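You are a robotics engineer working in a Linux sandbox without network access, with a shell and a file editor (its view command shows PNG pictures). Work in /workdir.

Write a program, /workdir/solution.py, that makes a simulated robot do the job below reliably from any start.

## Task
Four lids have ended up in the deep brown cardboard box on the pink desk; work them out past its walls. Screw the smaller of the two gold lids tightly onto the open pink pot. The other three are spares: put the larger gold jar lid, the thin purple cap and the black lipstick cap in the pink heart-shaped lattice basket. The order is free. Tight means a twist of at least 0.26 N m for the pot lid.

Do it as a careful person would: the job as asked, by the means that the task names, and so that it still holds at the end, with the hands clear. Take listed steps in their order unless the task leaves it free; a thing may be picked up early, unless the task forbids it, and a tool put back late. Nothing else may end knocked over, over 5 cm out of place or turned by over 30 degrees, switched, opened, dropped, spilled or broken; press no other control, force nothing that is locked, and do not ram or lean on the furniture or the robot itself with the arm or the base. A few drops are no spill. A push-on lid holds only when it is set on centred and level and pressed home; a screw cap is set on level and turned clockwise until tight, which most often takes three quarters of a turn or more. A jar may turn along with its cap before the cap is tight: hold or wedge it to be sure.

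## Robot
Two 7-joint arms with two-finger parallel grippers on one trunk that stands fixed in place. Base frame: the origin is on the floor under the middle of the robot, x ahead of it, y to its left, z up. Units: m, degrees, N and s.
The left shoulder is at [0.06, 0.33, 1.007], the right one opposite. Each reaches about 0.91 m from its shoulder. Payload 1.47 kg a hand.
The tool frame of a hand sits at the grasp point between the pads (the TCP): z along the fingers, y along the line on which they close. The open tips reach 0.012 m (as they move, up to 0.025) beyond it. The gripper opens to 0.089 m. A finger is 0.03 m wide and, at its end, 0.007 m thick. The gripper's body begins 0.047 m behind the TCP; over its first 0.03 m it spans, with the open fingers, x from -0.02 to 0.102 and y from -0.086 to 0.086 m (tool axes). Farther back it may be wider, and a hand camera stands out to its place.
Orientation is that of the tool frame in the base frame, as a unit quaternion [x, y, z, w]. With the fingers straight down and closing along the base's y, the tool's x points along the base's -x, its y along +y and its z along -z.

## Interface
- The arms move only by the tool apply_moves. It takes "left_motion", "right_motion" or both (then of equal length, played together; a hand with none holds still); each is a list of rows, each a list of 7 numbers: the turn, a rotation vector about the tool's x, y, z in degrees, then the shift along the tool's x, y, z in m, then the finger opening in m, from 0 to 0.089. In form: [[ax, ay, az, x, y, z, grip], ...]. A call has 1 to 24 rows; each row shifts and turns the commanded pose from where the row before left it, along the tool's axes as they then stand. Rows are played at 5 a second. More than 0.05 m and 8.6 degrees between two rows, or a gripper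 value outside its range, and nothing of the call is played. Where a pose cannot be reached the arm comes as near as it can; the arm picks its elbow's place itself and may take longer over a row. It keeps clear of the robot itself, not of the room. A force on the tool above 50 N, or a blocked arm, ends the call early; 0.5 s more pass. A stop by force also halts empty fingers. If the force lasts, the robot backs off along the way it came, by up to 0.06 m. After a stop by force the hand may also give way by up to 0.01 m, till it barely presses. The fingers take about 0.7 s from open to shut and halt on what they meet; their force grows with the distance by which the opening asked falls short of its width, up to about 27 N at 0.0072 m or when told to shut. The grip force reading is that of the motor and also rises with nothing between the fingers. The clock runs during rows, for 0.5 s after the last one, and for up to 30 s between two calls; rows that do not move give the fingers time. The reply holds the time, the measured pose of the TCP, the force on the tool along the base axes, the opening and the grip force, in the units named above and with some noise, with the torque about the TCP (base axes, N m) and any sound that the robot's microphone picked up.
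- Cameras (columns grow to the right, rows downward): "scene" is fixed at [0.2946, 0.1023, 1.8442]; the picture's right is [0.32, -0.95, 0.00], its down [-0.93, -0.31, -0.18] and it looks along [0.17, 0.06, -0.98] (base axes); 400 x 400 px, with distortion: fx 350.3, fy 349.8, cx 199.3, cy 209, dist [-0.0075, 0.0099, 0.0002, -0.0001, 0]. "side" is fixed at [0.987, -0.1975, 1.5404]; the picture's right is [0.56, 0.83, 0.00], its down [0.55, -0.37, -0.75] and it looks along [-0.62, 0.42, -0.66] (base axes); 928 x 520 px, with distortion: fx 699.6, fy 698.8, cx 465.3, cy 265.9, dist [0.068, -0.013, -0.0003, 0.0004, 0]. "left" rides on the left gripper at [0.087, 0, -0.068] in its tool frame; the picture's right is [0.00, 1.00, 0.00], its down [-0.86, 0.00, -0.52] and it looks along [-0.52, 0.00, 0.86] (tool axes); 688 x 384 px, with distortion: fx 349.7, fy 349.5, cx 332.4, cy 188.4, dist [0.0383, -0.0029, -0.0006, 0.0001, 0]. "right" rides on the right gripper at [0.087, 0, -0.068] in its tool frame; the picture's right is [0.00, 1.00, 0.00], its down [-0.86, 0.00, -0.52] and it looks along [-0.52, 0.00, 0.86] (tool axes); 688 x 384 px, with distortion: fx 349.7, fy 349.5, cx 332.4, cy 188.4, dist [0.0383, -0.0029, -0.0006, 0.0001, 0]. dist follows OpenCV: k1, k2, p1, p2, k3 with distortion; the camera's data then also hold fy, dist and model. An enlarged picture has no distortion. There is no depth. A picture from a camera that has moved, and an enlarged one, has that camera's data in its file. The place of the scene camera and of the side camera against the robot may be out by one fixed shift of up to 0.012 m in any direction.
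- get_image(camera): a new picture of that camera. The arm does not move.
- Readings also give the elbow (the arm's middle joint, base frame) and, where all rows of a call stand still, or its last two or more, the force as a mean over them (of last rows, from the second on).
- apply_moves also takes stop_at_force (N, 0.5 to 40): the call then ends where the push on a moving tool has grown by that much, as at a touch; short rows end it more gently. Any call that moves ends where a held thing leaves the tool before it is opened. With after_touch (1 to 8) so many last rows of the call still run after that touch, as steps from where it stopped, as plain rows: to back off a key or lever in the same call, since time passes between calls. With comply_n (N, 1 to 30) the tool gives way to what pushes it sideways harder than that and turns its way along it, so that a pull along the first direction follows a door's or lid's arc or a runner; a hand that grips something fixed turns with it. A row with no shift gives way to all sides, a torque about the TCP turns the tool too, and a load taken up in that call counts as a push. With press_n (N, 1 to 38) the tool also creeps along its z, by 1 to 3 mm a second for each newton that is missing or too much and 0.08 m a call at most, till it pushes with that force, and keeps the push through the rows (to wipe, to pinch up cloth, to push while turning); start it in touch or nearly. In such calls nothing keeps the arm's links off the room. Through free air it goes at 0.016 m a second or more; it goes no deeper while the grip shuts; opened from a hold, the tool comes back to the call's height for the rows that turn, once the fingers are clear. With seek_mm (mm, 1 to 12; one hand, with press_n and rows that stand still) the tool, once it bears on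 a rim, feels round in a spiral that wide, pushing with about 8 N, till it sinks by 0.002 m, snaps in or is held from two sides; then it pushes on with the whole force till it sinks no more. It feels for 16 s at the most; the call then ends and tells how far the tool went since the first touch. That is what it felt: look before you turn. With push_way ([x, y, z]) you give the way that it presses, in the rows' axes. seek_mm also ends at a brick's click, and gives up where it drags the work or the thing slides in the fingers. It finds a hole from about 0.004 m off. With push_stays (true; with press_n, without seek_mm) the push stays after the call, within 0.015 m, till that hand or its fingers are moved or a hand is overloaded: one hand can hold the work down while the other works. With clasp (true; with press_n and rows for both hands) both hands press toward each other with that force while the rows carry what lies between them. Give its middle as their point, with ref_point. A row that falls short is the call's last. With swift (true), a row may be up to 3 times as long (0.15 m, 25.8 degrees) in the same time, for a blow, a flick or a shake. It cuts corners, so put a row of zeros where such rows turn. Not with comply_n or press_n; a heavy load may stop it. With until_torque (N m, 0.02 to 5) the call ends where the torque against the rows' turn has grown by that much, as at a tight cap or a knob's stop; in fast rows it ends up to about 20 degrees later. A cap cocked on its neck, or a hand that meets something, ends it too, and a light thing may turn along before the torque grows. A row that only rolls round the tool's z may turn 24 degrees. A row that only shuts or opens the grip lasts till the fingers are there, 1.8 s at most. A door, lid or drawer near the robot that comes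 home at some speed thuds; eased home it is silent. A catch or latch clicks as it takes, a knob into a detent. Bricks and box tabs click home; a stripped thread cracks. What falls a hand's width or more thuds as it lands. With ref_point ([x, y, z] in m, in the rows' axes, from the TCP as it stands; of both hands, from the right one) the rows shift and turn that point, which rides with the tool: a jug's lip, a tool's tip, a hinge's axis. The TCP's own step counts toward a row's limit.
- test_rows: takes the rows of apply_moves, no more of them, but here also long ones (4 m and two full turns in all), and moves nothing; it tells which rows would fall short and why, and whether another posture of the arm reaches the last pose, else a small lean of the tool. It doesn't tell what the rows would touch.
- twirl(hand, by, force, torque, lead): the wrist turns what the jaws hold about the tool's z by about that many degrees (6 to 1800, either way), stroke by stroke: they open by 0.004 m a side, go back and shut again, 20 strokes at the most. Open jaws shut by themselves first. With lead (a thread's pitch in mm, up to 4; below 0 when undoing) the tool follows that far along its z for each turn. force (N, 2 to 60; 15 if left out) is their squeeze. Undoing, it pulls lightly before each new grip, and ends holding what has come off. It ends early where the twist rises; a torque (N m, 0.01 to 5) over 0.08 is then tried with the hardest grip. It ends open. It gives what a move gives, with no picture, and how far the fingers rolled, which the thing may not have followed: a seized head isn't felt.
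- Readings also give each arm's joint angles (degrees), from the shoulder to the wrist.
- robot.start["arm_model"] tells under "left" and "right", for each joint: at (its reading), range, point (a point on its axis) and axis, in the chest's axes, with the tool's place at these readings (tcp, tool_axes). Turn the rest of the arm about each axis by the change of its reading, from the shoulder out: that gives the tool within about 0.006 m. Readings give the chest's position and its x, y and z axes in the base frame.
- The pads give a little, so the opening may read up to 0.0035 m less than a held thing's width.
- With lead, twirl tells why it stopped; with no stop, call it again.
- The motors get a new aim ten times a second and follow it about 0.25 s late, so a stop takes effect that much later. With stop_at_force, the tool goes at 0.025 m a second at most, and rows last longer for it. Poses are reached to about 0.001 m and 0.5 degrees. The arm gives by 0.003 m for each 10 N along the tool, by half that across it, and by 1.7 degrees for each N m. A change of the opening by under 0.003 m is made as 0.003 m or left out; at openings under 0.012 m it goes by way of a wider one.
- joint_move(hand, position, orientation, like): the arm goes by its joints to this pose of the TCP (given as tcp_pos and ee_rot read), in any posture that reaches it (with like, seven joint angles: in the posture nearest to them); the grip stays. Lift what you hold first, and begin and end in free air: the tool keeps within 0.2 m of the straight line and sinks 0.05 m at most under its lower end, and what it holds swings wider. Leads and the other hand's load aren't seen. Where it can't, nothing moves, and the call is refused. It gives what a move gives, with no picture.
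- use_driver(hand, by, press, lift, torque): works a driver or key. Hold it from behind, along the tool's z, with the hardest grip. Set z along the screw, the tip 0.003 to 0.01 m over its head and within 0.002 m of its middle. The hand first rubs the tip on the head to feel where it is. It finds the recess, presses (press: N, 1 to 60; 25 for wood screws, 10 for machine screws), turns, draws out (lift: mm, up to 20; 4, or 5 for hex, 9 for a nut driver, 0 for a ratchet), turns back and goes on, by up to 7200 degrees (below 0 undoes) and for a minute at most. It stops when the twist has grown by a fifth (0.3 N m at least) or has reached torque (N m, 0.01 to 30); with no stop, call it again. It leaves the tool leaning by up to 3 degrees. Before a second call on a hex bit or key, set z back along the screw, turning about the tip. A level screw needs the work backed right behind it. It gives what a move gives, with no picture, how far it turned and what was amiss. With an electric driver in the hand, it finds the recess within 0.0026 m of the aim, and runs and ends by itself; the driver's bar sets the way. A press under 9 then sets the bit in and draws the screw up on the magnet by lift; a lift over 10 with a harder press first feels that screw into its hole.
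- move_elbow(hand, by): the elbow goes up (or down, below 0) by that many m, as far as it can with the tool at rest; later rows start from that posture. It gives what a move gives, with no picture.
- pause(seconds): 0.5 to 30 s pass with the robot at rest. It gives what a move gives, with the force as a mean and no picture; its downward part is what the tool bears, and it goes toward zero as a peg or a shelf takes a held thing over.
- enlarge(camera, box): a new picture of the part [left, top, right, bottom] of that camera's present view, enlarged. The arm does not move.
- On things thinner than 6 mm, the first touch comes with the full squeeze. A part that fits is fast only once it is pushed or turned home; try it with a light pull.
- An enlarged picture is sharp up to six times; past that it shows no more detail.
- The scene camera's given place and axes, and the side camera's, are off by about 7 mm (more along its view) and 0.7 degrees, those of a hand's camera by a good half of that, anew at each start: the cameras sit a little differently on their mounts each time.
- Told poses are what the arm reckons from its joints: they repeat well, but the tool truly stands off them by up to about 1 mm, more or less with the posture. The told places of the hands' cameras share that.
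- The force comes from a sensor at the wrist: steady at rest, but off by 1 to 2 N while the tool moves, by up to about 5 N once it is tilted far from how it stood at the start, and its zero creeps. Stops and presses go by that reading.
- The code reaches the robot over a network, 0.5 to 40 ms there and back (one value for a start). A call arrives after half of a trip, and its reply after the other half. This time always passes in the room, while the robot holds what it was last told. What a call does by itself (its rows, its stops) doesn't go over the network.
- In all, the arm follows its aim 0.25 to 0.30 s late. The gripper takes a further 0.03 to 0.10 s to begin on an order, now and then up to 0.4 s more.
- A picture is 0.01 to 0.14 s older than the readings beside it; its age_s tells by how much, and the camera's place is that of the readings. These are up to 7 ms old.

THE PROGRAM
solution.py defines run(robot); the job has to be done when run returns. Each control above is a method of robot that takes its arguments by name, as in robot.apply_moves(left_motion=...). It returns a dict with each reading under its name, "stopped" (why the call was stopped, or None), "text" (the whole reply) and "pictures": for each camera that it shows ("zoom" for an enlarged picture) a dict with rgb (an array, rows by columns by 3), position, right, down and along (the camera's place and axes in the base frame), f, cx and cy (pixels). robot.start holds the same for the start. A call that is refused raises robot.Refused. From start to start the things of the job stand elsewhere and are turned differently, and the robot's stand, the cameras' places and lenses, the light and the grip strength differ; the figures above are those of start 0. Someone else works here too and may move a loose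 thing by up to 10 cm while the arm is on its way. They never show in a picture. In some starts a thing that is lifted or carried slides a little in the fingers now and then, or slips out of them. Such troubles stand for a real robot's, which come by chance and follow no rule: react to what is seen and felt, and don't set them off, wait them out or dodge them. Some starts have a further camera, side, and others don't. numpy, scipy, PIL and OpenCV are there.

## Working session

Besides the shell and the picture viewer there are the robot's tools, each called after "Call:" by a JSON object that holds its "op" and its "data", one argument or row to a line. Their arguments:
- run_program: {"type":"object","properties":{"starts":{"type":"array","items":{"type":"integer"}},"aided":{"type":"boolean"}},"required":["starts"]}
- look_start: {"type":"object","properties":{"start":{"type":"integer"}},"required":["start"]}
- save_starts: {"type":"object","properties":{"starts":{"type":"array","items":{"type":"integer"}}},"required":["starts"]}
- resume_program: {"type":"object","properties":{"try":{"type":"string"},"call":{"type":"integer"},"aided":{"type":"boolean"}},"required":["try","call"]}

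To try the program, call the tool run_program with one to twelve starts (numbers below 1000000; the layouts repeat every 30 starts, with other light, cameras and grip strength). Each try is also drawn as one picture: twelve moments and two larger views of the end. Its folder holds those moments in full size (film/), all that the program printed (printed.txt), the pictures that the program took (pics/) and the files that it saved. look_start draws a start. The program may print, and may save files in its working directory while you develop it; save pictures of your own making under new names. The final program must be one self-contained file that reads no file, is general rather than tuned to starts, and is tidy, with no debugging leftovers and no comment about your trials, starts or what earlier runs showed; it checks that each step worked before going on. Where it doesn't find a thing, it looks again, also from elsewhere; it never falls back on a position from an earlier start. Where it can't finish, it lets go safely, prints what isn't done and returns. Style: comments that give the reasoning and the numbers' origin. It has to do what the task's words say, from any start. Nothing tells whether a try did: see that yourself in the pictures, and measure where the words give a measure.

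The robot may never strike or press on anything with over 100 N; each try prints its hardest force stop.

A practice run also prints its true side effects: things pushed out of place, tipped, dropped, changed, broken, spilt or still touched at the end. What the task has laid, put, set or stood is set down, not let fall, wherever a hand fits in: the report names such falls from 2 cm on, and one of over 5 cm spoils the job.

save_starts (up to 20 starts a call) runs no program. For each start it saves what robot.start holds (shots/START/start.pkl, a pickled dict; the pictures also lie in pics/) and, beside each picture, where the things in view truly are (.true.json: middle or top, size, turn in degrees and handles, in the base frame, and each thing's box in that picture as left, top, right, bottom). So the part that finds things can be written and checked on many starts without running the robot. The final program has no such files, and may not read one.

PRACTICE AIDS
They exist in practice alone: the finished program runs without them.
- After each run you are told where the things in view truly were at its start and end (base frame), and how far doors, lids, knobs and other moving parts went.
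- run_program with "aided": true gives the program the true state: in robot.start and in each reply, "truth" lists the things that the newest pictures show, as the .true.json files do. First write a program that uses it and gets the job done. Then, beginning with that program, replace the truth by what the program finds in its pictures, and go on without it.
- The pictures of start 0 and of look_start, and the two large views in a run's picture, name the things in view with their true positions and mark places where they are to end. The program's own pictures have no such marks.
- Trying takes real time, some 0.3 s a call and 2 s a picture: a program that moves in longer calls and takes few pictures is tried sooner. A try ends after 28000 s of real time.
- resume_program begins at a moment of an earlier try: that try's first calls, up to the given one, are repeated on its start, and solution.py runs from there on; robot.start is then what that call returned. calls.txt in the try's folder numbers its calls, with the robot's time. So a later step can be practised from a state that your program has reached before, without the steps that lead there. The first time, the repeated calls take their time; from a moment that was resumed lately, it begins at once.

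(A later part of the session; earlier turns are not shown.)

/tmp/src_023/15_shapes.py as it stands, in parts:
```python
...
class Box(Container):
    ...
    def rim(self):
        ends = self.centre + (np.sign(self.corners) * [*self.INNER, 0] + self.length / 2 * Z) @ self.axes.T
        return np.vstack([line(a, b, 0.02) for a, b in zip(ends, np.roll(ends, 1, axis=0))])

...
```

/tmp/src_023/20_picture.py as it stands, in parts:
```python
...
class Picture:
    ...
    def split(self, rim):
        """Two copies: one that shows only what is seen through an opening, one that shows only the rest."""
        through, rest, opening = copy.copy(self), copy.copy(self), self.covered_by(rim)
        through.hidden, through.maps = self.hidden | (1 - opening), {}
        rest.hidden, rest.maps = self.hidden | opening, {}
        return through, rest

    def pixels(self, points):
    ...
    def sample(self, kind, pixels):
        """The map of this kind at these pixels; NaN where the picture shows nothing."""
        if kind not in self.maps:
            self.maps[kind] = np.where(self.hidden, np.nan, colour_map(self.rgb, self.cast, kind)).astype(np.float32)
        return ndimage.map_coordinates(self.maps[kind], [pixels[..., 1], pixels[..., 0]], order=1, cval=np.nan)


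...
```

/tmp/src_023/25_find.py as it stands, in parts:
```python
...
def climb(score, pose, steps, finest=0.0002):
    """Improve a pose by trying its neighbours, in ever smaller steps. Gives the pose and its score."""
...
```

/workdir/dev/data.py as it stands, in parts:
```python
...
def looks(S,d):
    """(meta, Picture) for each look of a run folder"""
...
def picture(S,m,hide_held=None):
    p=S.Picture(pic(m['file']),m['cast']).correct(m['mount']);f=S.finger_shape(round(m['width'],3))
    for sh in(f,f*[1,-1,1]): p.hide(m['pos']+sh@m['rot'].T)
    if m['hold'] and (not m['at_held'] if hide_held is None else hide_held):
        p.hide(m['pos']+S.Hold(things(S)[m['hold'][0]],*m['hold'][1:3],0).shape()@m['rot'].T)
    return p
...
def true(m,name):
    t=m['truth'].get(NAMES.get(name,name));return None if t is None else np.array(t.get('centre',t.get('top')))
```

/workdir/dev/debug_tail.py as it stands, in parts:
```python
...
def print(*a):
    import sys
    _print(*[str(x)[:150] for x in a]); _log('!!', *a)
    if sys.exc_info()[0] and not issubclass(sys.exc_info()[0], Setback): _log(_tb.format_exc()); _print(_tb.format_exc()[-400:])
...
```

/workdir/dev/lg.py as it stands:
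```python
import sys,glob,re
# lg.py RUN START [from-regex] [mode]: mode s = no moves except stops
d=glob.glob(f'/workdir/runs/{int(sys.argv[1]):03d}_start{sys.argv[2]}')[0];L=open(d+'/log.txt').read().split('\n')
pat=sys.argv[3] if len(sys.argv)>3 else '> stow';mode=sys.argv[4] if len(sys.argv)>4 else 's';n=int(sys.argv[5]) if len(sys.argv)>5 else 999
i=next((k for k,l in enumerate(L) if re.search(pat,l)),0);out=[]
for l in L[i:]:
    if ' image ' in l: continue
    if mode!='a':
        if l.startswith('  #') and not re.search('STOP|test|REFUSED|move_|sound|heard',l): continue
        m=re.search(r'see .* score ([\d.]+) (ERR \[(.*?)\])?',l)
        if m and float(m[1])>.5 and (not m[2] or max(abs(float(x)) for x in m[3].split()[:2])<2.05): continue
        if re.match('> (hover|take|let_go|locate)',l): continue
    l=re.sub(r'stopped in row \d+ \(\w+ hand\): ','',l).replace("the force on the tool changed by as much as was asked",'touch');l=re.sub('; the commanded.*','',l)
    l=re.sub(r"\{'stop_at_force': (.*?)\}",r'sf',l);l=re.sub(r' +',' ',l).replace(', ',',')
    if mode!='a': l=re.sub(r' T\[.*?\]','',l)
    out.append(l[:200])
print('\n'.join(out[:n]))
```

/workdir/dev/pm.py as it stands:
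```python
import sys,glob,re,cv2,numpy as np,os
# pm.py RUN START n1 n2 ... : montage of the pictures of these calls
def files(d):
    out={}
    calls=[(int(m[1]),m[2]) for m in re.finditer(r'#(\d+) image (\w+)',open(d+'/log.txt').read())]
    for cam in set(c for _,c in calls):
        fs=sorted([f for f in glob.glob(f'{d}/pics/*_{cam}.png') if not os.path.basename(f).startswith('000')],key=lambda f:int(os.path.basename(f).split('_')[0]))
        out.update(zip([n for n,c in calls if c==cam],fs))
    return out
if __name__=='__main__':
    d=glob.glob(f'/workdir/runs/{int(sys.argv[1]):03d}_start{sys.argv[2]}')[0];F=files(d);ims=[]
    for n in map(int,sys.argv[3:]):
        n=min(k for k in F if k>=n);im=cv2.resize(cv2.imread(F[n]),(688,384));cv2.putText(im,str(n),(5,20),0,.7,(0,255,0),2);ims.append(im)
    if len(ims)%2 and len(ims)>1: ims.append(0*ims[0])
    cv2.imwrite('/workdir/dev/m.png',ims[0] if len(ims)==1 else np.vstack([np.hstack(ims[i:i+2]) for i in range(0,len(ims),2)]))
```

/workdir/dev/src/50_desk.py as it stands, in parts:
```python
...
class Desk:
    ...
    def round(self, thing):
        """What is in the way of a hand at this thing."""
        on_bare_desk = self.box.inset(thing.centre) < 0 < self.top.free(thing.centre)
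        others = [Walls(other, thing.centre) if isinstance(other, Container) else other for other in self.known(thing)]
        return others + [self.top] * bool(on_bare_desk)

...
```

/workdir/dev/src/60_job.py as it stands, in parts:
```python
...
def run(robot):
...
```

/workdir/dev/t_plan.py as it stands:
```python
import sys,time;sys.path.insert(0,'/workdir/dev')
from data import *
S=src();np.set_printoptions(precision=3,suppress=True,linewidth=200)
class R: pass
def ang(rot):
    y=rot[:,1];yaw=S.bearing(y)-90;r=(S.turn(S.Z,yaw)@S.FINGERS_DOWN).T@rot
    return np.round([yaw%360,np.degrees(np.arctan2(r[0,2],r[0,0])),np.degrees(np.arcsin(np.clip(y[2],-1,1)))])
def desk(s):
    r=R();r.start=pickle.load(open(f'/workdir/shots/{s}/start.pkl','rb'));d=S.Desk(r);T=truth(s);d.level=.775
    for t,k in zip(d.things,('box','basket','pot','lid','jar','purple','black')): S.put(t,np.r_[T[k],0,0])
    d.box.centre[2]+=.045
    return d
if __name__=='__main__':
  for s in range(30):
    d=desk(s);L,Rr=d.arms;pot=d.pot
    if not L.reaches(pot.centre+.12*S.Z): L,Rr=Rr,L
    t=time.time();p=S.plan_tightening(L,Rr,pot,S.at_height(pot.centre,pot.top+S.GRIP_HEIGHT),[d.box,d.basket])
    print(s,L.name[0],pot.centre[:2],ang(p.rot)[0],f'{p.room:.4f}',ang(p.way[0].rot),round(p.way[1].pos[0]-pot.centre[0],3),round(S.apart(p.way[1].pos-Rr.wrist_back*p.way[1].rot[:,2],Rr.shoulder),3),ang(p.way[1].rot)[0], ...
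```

View /workdir/dev/m.png

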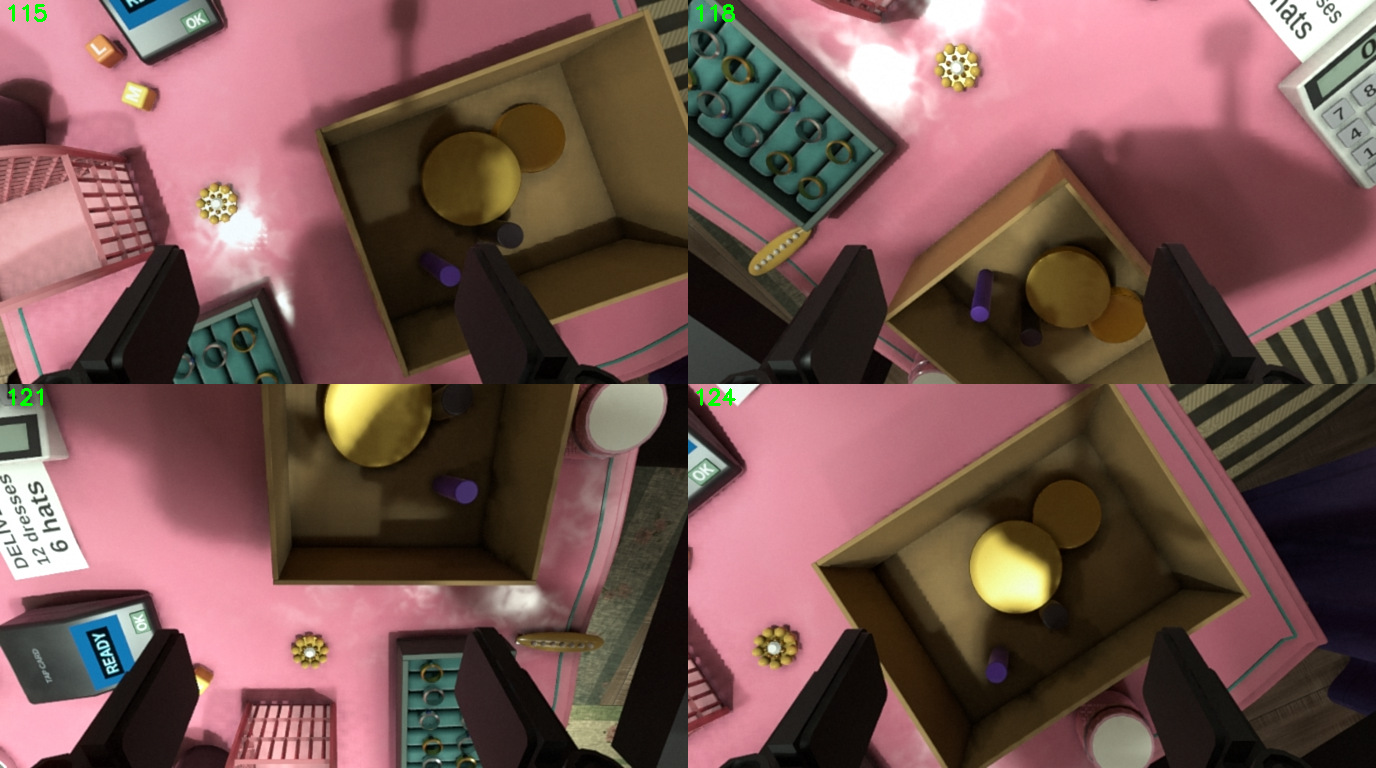

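```bash
cd /workdir; python3 dev/lg.py 024 10 'stow +jar' s 400 | grep -v " see \| level\|move_" | cut -c1-190 | head -75
```

```text
> stow jar lid
> pick right jar lid 
 plan_grasp [ 0.7506 -0.1253 0.8006] [222. 21. 0.] room 0.0056 w0.082 [0. 0. 0.]
 plan_grasp [ 0.749 -0.1435 0.7987] [212. 11. 0.] room 0.0112 w0.082 [-0.0047 -0.0189 -0. ]
> slide right jar lid 
 plan_grasp [ 0.749 -0.1435 0.7987] [212. 11. 0.] room 0.0112 w0.082 [-0.0047 -0.0189 -0. ]
 plan_slide [ 0.7343 -0.1263 0.8164] [269. 0. 0.] room 0.0120 w0.0 [-0.0065 -0.0263 -0. ]
 #66 t98.3 apply r n19 sf p[0.7342,-0.1262,0.817] a[270. 0. -0.] F[0.2,-0.3,0.7] w0.0 g22.2 J7 -62.9 e[ 0.34 -0.29 1.1 ] STOP touch
 plan_grasp [ 0.7497 -0.1449 0.7996] [213. 12. 0.] room 0.0109 w0.082 [0. 0. 0.]
 plan_grasp [ 0.7497 -0.1449 0.7996] [213. 12. 0.] room 0.0109 w0.082 [0. 0. 0.]
 #79 t123.0 apply r n12 sf p[0.7493,-0.1452,0.7935] a[212. 12. -0.] F[0.2,-0.2,0.6] w0.0888 g0.2 J7 -9.5 e[ 0.33 -0.31 1.14] STOP touch
> set_aside right
 plan_setting_down [ 0.5683 -0.0348 0.7952] [213. 13. 0.] room 0.0120 w0.0 None
> put_back right
 #86 t139.1 apply r n14 sf p[0.5681,-0.0342,0.797] a[213. 13. 0.] F[0.1,-0.3,0.5] w0.0815 g27.6 J7 13.1 e[ 0.25 -0.28 1.23] H[-0.7 0.4 -2.1]/4/0 STOP touch
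> pick left jar lid 
 plan_grasp [ 0.5598 -0.0398 0.799 ] [183. 41. 0.] room 0.0061 w0.082 [0. 0. 0.]
 plan_grasp [ 0.5598 -0.0398 0.799 ] [183. 41. 0.] room 0.0061 w0.082 [0. 0. 0.]
 #99 t164.1 apply l n12 sf p[0.5594,-0.0407,0.7943] a[183. 41. -0.] F[-0.2,0.0,0.0] w0.0888 g0.1 J7 106.8 e[0.16 0.15 1.22] STOP touch
 plan_stowing [0.808 0.2047 0.8666] [350. -15. -7.] room 0.0030 w0.0 None
 #109 t185.1 apply l n16 sf p[0.8088,0.2044,0.8684] a[351. -15. -7.] F[0.6,0.4,0.2] w0.0812 g26.2 J7 168.0 e[0.33 0.26 1.12] H[-0.7 0.6 2.6]/56/56 STOP touch
> stow purple cap
> pick right purple cap 
 plan_grasp [ 0.6761 -0.1186 0.8477] [178. -0. 0.] room 0.0120 w0.016 [0. 0. 0.]
 plan_grasp [ 0.6761 -0.1186 0.8477] [178. -0. 0.] room 0.0120 w0.016 [0. 0. 0.]
> set_aside right
 plan_setting_down [ 0.5606 -0.044 0.844 ] [178. 0. 0.] room 0.0120 w0.0 None
> put_back right
 #132 t224.1 apply r n14 sf p[0.5614,-0.0439,0.8528] a[178. -0. -0.] F[0.1,-0.2,0.2] w0.0158 g27.7 J7 40.5 e[ 0.24 -0.28 1.24] H[-2.2 0.3 8. ]/0/0 STOP touch
> pick left purple cap 
 plan_grasp [ 0.5639 -0.0434 0.843 ] [197. -16. 0.] room 0.0120 w0.016 [0. 0. 0.]
 plan_grasp [ 0.5639 -0.0434 0.843 ] [197. -16. 0.] room 0.0120 w0.016 [0. 0. 0.]
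 plan_stowing [0.8209 0.1496 0.8471] [346. -20. -2.] room 0.0032 w0.0 None
 #150 t256.4 apply l n23 p[0.7844,0.1589,1.0032] a[346. -19. -2.] F[-0.1,0.5,0.0] w0.0 g21.4 J7 172.7 e[0.29 0.26 1.18] H[ 59.4 -0.3 167.8]/90/4 STOP the held thing left the tool
!! put the purple cap in the basket: the purple cap slipped out of the fingers
> make_safe 
> stow purple cap
> stow lipstick cap
> pick right lipstick cap 
 plan_grasp [ 0.6857 -0.1794 0.8307] [171. 0. 0.] room 0.0120 w0.022 [0. 0. 0.]
 plan_grasp [ 0.6857 -0.1794 0.8307] [171. 0. 0.] room 0.0120 w0.022 [0. 0. 0.]
> set_aside right
 plan_setting_down [ 0.5614 -0.0449 0.8268] [172. -0. -0.] room 0.0120 w0.0 None
> put_back right
 #172 t296.2 apply r n14 sf p[0.5626,-0.0449,0.8268] a[172. -0. -0.] F[0.3,-0.2,0.4] w0.0211 g28.6 J7 41.9 e[ 0.24 -0.26 1.23] H[ 0.3 0.4 -0.3]/0/0 STOP touch
> pick left lipstick cap 
 plan_grasp [ 0.5584 -0.0492 0.826 ] [ 49. -16. 0.] room 0.0120 w0.022 [0. 0. 0.]
 plan_grasp [ 0.5584 -0.0492 0.826 ] [ 49. -16. 0.] room 0.0120 w0.022 [0. 0. 0.]
 plan_stowing [0.827 0.2212 0.8467] [352. -18. -2.] room 0.0030 w0.0 None
 #190 t327.2 apply l n24 p[0.5593,-0.047,1.0029] a[ 51. -16. -1.] F[0.8,-0.2,-0.2] w0.0 g20.8 J7 -74.3 e[0.24 0.23 1.22] H[ 48.4 4.5 181. ]/90/1 STOP the held thing left the tool
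!! put the lipstick cap in the basket: the lipstick cap slipped out of the fingers
> make_safe 
> stow lipstick cap
> pick left lipstick cap 
 plan_grasp [ 0.564 -0.0405 0.8061] [ 55. -16. 0.] room 0.0120 w0.022 [-0. 0. 0.]
 plan_grasp [ 0.564 -0.0405 0.8061] [ 55. -16. 0.] room 0.0120 w0.022 [-0. 0. 0.]
 #200 t351.3 apply l n12 sf p[0.5637,-0.041,0.8019] a[ 55. -16. 0.] F[0.3,0.1,0.6] w0.0465 g0.0 J7 -61.2 e[0.28 0.22 1.18] STOP touch
 #203 t355.7 apply l n6 p[0.5635,-0.0406,0.9146] a[ 55. -16. -0.] F[0.5,-0.1,0.3] w0.0 g22.5 J7 -67.4 e[0.25 0.23 1.21] H[-21.9 1.6 118.2]/90/90 STOP the held thing left the tool
!! put the lipstick cap in the basket: the lipstick cap slipped out of the fingers
> make_safe 
> stow lipstick cap
> pick left lipstick cap 
 plan_grasp [ 0.582 -0.0172 0.8062] [237. -13. 0.] room 0.0072 w0.022 [-0. 0. 0.]
 plan_grasp [ 0.582 -0.0172 0.8062] [237. -13. 0.] room 0.0072 w0.022 [-0. 0. 0.]
 #216 t382.4 apply l n11 sf p[0.5827,-0.0164,0.8016] a[237. -13. -0.] F[0.2,1.1,1.0] w0.0459 g0.1 J7 83.9 e[0.28 0.24 1.19] STOP touch
 plan_stowing [0.8272 0.2081 0.8381] [351. -18. -11.] room 0.0030 w0.0 None
 #225 t403.0 apply l n15 sf p[0.8268,0.2077,0.833] a[351. -18. -11.] F[0.2,1.1,0.6] w0.0215 g28.1 J7 166.3 e[0.34 0.28 1.1 ] H[ 0.6 -0.2 1.1]/84/84 STOP touch
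> close_pot 
> pick right pot lid 
 plan_grasp [ 0.7502 -0.2403 0.803 ] [135. 0. 0.] room -0.0040 w0.061 [0. 0. 0.]
> slide right pot lid 
 plan_grasp [ 0.7241 -0.2316 0.803 ] [235. 0. 0.] room 0.0120 w0.061 [-0.0262 0.0087 -0. ]
 plan_slide [ 0.7561 -0.2323 0.8176] [180. 0. 0.] room 0.0120 w0.0 [-0.0363 0.012 -0. ]
 #243 t439.5 apply r n19 sf p[0.7567,-0.232,0.8171] a[180. -0. -0.] F[0.1,-0.3,0.5] w0.0 g22.3 J7 6.7 e[ 0.34 -0.29 1.11] STOP touch
 plan_grasp [ 0.7243 -0.2305 0.8025] [306. 0. 0.] room 0.0120 w0.061 [0. 0. 0.]
```

```bash
cd /workdir; python3 dev/lg.py 024 3 '#253 ' a 400 | grep -v "see \(purple\|lipstick\|pot\|basket\|box\)\|move_\|^> hover\|^> take" | sed -e 's/ T\[[^]]*\]//' -e 's/ J7.* e\[[^]]*\]//' | cut -c1-170 | head -62; python3 dev/pm.py 24 3 259 277 295 304
```

```text
 see jar lid [0.533 0.0224 0.7852 0. 0. ] score 0.45 ERR [-2. -1.6 -7.8] tilt 10 yaw 3.0
 see jar lid [0.5926 0.1302 0.7812 0. 0. ] score 0.38 ERR [ 57.6 106.3 -11.8] tilt 10 yaw 3.0
 #255 t362.3 apply l n13 p[0.5532,0.0373,0.9986] a[217. 11. 0.] F[-0.2,0.3,0.5] w0.0884 g0.1 
 see jar lid [0.531 0.0214 0.7852 0. 0. ] score 0.34 ERR [-4. -2.6 -7.8] tilt 10 yaw 3.0
 see jar lid [0.4691 0.2588 0.7812 0. 0. ] score 0.14 ERR [-65.9 234.8 -11.8] tilt 10 yaw 3.0
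 #258 t367.3 apply l n21 p[0.5286,-0.0008,0.9998] a[77. 11. 0.] F[-0.1,0.3,0.3] w0.0884 g0.1 
 see jar lid [0.5333 0.0225 0.7852 0. 0. ] score 0.72 ERR [-1.7 -1.5 -7.8] tilt 10 yaw 3.0
> pick left jar lid 
 plan_grasp [0.5352 0.0204 0.8022] [131. 32. 0.] room 0.0107 w0.082 [0. 0. 0.]
 plan_grasp [0.5352 0.0204 0.8022] [131. 32. 0.] room 0.0107 w0.082 [0. 0. 0.]
 #261 t373.3 apply l n13 p[0.5348,0.0195,0.9138] a[132. 32. -0.] F[-0.2,0.5,0.5] w0.0884 g0.1 
 see jar lid [0.5326 0.0221 0.7852 0. 0. ] score 0.54 ERR [-2.4 -1.9 -7.8] tilt 10 yaw 3.0
 see jar lid [0.5326 0.0222 0.7852 0. 0. ] score 0.55 ERR [-2.4 -1.8 -7.8] tilt 10 yaw 3.0
 #263 t374.6 apply l n3 p[0.5348,0.0196,0.914] a[132. 32. -0.] F[-0.1,0.5,0.4] w0.0884 g0.0 
 #264 t379.7 apply l n6 sf p[0.5347,0.0199,0.8089] a[131. 32. 0.] F[-0.1,0.2,0.4] w0.0884 g0.1 
 #265 t382.1 apply l n12 sf p[0.5353,0.0201,0.7969] a[131. 32. -0.] F[0.0,0.1,1.1] w0.0888 g0.0 STOP touch
 level +0.0000 -> 0.7742
 #266 t383.3 apply l n3 p[0.5338,0.0202,0.8023] a[131. 32. 0.] F[-0.3,0.0,-0.1] w0.0884 g0.1 
 #267 t384.6 apply l n3 p[0.5339,0.0201,0.8024] a[132. 32. 0.] F[-0.2,0.4,0.5] w0.082 g21.1 
 #268 t386.4 apply l n6 p[0.5335,0.0197,0.9139] a[131. 32. 0.] F[0.1,0.2,-0.1] w0.082 g21.4 H[ 5.3 -0.5 -6.4]/11/0 
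 plan_stowing [0.6015 0.3972 0.8273] [ 0. -1. 4.] room 0.0030 w0.0 None
 #270 t391.0 apply l n24 p[0.5678,0.2106,0.9692] a[247. -5. 14.] F[0.1,-0.3,0.6] w0.0 g15.6 H[ 53.7 -75.7 150.5]/172/39 STOP the held thing left the tool
!! put the jar lid in the basket: the jar lid slipped out of the fingers
> make_safe 
 #271 t392.8 apply l n3 p[0.5677,0.2107,0.9692] a[247. -5. 14.] F[-0.3,-0.1,0.5] w0.0888 g0.1 
> stow jar lid
> locate left jar lid
 #273 t396.2 apply l n14 p[0.5282,0.2078,0.9971] a[165. 31. -0.] F[0.1,0.4,0.7] w0.0888 g0.0 
 see jar lid [ 0.5372 -0.0349 0.7852 0. 0. ] score 0.28 ERR [ -12.8 -284.9 -2.8] tilt 171 yaw 108.0
 see jar lid [0.5469 0.2487 0.7812 0. 0. ] score 0.67 ERR [-3.1 -1.3 -6.8] tilt 171 yaw 108.0
 #276 t397.9 apply l n5 p[0.5076,0.2559,0.9952] a[171. 31. 0.] F[-0.4,0.3,0.4] w0.0888 g0.1 
 see jar lid None score 0.00 
 see jar lid [0.5476 0.2494 0.7812 0. 0. ] score 0.86 ERR [-2.4 -0.6 -6.8] tilt 171 yaw 108.0
> pick left jar lid 
 plan_grasp [0.5503 0.2502 0.7982] [195. 32. 0.] room 0.0092 w0.082 [0. 0. 0.]
 plan_grasp [0.5503 0.2502 0.7982] [195. 32. 0.] room 0.0092 w0.082 [0. 0. 0.]
 #279 t404.0 apply l n9 p[0.5494,0.2489,0.9139] a[195. 32. 0.] F[-0.5,0.4,0.6] w0.0888 g0.0 
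 see jar lid [0.5471 0.2473 0.7812 0. 0. ] score 0.94 ERR [-2.9 -2.7 -6.8] tilt 171 yaw 108.0
 #281 t405.3 apply l n3 p[0.5494,0.249,0.9142] a[195. 32. 0.] F[-0.3,0.5,0.5] w0.0888 g0.1 
 #282 t410.6 apply l n6 sf p[0.5505,0.2494,0.8046] a[196. 32. -0.] F[-0.3,0.1,0.3] w0.0888 g0.0 
 #283 t412.8 apply l n11 sf p[0.5504,0.2483,0.793] a[196. 32. -0.] F[-0.4,0.6,1.1] w0.0888 g0.0 STOP touch
 level +0.0001 -> 0.7743
 #284 t413.9 apply l n3 p[0.5497,0.2485,0.7987] a[196. 32. 0.] F[-0.4,0.2,0.0] w0.0888 g0.0 
 #285 t415.3 apply l n3 p[0.5498,0.2483,0.7989] a[195. 32. 0.] F[-0.5,0.3,2.7] w0.0824 g20.9 
 #286 t417.0 apply l n6 p[0.5496,0.2474,0.9136] a[195. 32. 0.] F[-0.7,0.1,0.3] w0.0824 g21.1 H[ 7.1 -0.5 -5. ]/171/0 
 plan_stowing [0.6002 0.3974 0.8284] [ 0. -0. 5.] room 0.0030 w0.0 None
 #288 t423.4 apply l n24 p[0.6,0.3981,1.0053] a[ 1. -0. 5.] F[-0.1,0.3,0.3] w0.0824 g20.5 H[ 4.7 0.2 -6.1]/155/32 
 #289 t424.1 apply l n1 p[0.6,0.3976,1.0048] a[0. 0. 5.] F[-0.3,0.2,0.3] w0.0824 g20.5 H[ 4.6 0.8 -6.6]/155/32 
 #291 t426.1 apply l n3 p[0.6014,0.3982,0.9838] a[0. 0. 5.] F[-0.2,0.2,0.4] w0.0824 g19.9 H[ 5. 0.2 -6.6]/155/32 
 #292 t432.3 apply l n7 sf p[0.6025,0.3978,0.8527] a[ 0. -0. 5.] F[-0.7,0.1,0.9] w0.0824 g19.9 H[ 5.2 0.6 -6.6]/155/32 STOP touch
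 plan_stowing [0.6016 0.4012 0.8608] [ 8. -5. -5.] room 0.0032 w0.0 None
 #294 t435.2 apply l n7 p[0.6018,0.4013,1.0048] a[ 8. -5. -5.] F[-0.1,0.0,0.0] w0.0824 g20.4 H[ 5. 0.3 -6.1]/152/37 
 #296 t437.2 apply l n3 p[0.5971,0.4009,0.9839] a[ 8. -5. -5.] F[-0.4,0.1,0.6] w0.0824 g20.0 H[ 4.3 0.5 -6.9]/151/37 
 #297 t442.6 apply l n6 sf p[0.5974,0.4013,0.8723] a[ 8. -5. -5.] F[-0.2,0.3,0.4] w0.0824 g20.4 H[ 4.6 0.2 -6.5]/152/37 
 #298 t445.5 apply l n16 sf p[0.5985,0.4024,0.8561] a[ 8. -5. -5.] F[-0.6,0.3,0.9] w0.0824 g20.3 H[ 4.7 0.1 -6.7]/152/37 STOP touch
> let_go left
 #299 t446.8 apply l n3 p[0.5985,0.4023,0.8561] a[ 8. -5. -5.] F[-0.4,0.1,0.4] w0.0888 g0.0 
 #300 t448.2 apply l n4 p[0.5979,0.4026,0.9144] a[ 8. -5. -5.] F[-0.3,0.1,0.4] w0.0888 g0.0 
 #302 t453.6 apply l n24 p[0.574,0.3981,1.0041] a[201. 28. 8.] F[-0.2,0.4,0.2] w0.0888 g0.0 
 #303 t454.9 apply l n4 p[0.5722,0.3977,0.9963] a[187. 31. 0.] F[-0.1,-0.2,0.7] w0.0888 g0.0 
 see jar lid [0.6052 0.4092 0.7853 0. 0. ] score -0.00 ERR [ -2.8 57.2 -24.7] tilt 142 yaw -43.0
 see jar lid None score 0.00 
```

View /workdir/dev/m.png

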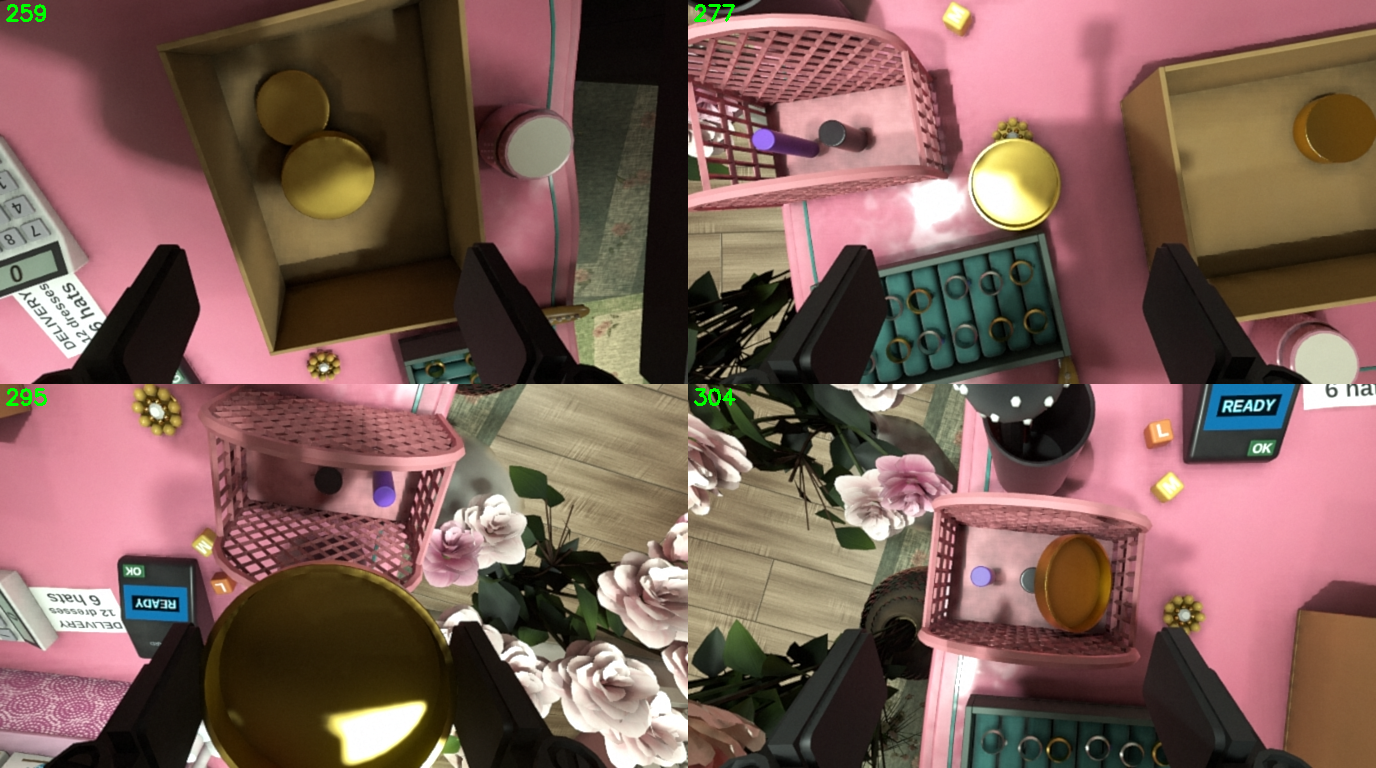

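```bash
cd /workdir; export OMP_NUM_THREADS=1; cat > /tmp/r.py <<'E'
import sys,functools;sys.path.insert(0,'/workdir/dev')
from t_plan import *
def go(run,name,lo,hi):
  d=desk(int(run.split('start')[1])%30)
  for m in looks(S,'/workdir/runs/'+run):
    if not lo<=m['n']<=hi or not m['file'] or true(m,name) is None: continue
    p=picture(S,m);t={t.name:t for t in d.things}[name];c=true(m,name);d.level=m['level']
    for x in d.things: x.centre,x.axes=m['things'][x.name]
    p=p.split(d.box.rim())[0]
    if not np.isfinite(p.sample('green',p.pixels(c[None])))[0]: continue
    sc=functools.partial(S.thing_score,[p],t)
    p0,s0=S.climb(sc,np.r_[c[:2],d.level+.011,0,0],[.003,.003,0,0,0])
    best=[]
    for dz in (.007,.014):
        ray=(p.place-p0[:3])/(p.place[2]-p0[2]);best.append(S.climb(sc,np.r_[p0[:3]+dz*ray,0,0],[.002,.002,0,0,0]))
    print(m['n'],f'{s0:.2f}',*[f'{b[1]:.2f}' for b in best],np.round((p0[:3]-c)*1e3),np.round((best[0][0][:3]-c)*1e3))
go('024_start3','jar lid',80,262)
print();go('024_start3','pot lid',80,330)
E
python3 /tmp/r.py
```

```text
87 0.71 0.73 0.72 [-2.  0. -1.] [-2.  2.  6.]
90 0.55 0.65 0.54 [-0.  1. -1.] [2. 0. 6.]
100 0.71 0.69 0.67 [-2. -0. -1.] [-2. -0.  6.]
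103 0.80 0.73 0.56 [ 1. -2. -1.] [ 1. -1.  6.]
115 0.28 0.31 0.36 [-1.  1. -8.] [-1.  2. -1.]
118 0.36 0.37 0.38 [-2.  4. -8.] [-0.  7. -1.]
121 0.46 0.51 0.59 [ 1.  1. -8.] [ 1.  2. -1.]
124 0.50 0.53 0.51 [ 1. -3. -8.] [ 1. -4. -1.]
127 0.63 0.70 0.76 [ 0. -4. -8.] [-1. -3. -1.]
130 0.42 0.42 0.61 [ 2. -3. -8.] [ 1. -3. -1.]
133 0.33 0.39 0.40 [ 1. -3. -8.] [ 2.  2. -1.]
136 0.24 0.34 0.36 [ 2. -6. -8.] [ 2. -7. -1.]
139 0.46 0.46 0.44 [-1. -3. -8.] [-2.  1. -1.]
142 0.53 0.49 0.67 [ 1. -1. -8.] [ 3. -1. -1.]
145 0.47 0.44 0.56 [ 2. -3. -8.] [ 1. -3. -1.]
148 0.56 0.62 0.67 [ 1. -4. -8.] [-2. -3. -1.]
151 0.47 0.46 0.63 [ 2. -3. -8.] [ 1. -3. -1.]
156 0.46 0.49 0.50 [ 2.  2. -8.] [ 3. -3. -1.]
159 0.47 0.46 0.45 [ 0.  2. -8.] [-1. -1. -1.]
164 0.33 0.41 0.43 [ 3. -5. -8.] [ 2. -3. -1.]
170 0.13 0.13 0.11 [ 0.  8. -8.] [ 4. 17. -1.]
173 0.21 0.21 0.21 [ 1. -4. -8.] [-1.  2. -1.]
176 0.25 0.26 0.26 [-1. -3. -8.] [ 3. -1. -1.]
179 0.62 0.63 0.59 [ 2. -4. -8.] [ 2. -3. -1.]
182 0.50 0.48 0.52 [ 2. -3. -8.] [ 2. -3. -1.]
187 0.33 0.33 0.39 [ 2. -2. -8.] [ 6. -4. -1.]
195 0.50 0.52 0.60 [-0.  1. -8.] [-2. -1. -1.]
198 0.43 0.44 0.44 [-5.  1. -8.] [-4.  1. -1.]
219 0.62 0.73 0.75 [ 0. -4. -8.] [-1. -3. -1.]
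222 0.53 0.67 0.67 [-5. -1. -8.] [-4. -3. -1.]
248 0.43 0.48 0.55 [ 5. -2. -8.] [ 4. -3. -1.]
253 0.42 0.41 0.58 [ 2. -3. -8.] [-1. -5. -1.]
256 0.33 0.30 0.28 [-4.  3. -8.] [-1.  6. -1.]
259 0.72 0.76 0.72 [-1. -1. -8.] [-2. -3. -1.]
262 0.56 0.69 0.68 [-2. -5. -8.] [-2. -4. -1.]

87 0.82 0.83 0.81 [-2.  2. -1.] [-2.  5.  6.]
90 0.75 0.75 0.73 [-0.  2. -1.] [2. 5. 6.]
100 0.68 0.70 0.74 [ 1. -1. -1.] [-1.  2.  6.]
115 0.67 0.67 0.64 [-1.  2. -1.] [-1.  6.  6.]
124 0.56 0.54 0.56 [ 2. -1. -1.] [1. 1. 6.]
127 0.53 0.47 0.45 [ 1. -2. -1.] [ 0. -1.  6.]
130 0.54 0.54 0.54 [ 2. -0. -1.] [1. 1. 6.]
142 0.64 0.63 0.61 [ 1. -1. -1.] [3. 0. 6.]
145 0.53 0.50 0.54 [ 2. -1. -1.] [1. 1. 6.]
148 0.60 0.60 0.60 [-3.  1. -1.] [-6.  2.  6.]
151 0.56 0.54 0.51 [ 2. -1. -1.] [1. 0. 6.]
156 0.13 0.18 0.22 [ 7.  6. -1.] [8. 0. 6.]
159 0.28 0.31 0.33 [-4.  2. -1.] [-5. -1.  6.]
164 0.45 0.47 0.49 [ 1. -1. -1.] [1. 3. 6.]
176 0.48 0.48 0.49 [ 3.  0. -1.] [4. 3. 6.]
179 0.51 0.53 0.55 [-2.  1. -1.] [-3.  2.  6.]
182 0.52 0.50 0.52 [ 2. -2. -1.] [1. 1. 6.]
187 0.46 0.49 0.53 [ 3. -3. -1.] [ 6. -3.  6.]
190 0.59 0.60 0.62 [ 1. -2. -1.] [-3. -1.  6.]
195 0.68 0.66 0.63 [-2. -0. -1.] [-4.  3.  6.]
198 0.54 0.52 0.50 [-5.  0. -1.] [0. 6. 6.]
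219 0.65 0.65 0.61 [-3.  0. -1.] [-4.  1.  6.]
222 0.50 0.44 0.42 [-5.  1. -1.] [0. 1. 6.]
248 0.63 0.67 0.65 [ 3. -1. -1.] [ 3. -1.  6.]
253 0.54 0.53 0.56 [ 1. -1. -1.] [1. 0. 6.]
256 0.54 0.55 0.54 [-1.  1. -1.] [1. 4. 6.]
259 0.66 0.69 0.69 [-2.  0. -1.] [-2. -1.  6.]
262 0.68 0.62 0.56 [-2. -2. -1.] [-0.  0.  6.]
309 0.75 0.77 0.76 [ 3. -1. -1.] [ 3. -1.  6.]
312 0.79 0.77 0.63 [ 1.  1. -1.] [1. 3. 6.]
322 0.77 0.79 0.76 [ 2. -2.  0.] [ 2. -2.  7.]
325 0.76 0.73 0.55 [ 1. -1.  0.] [-2.  2.  7.]
```

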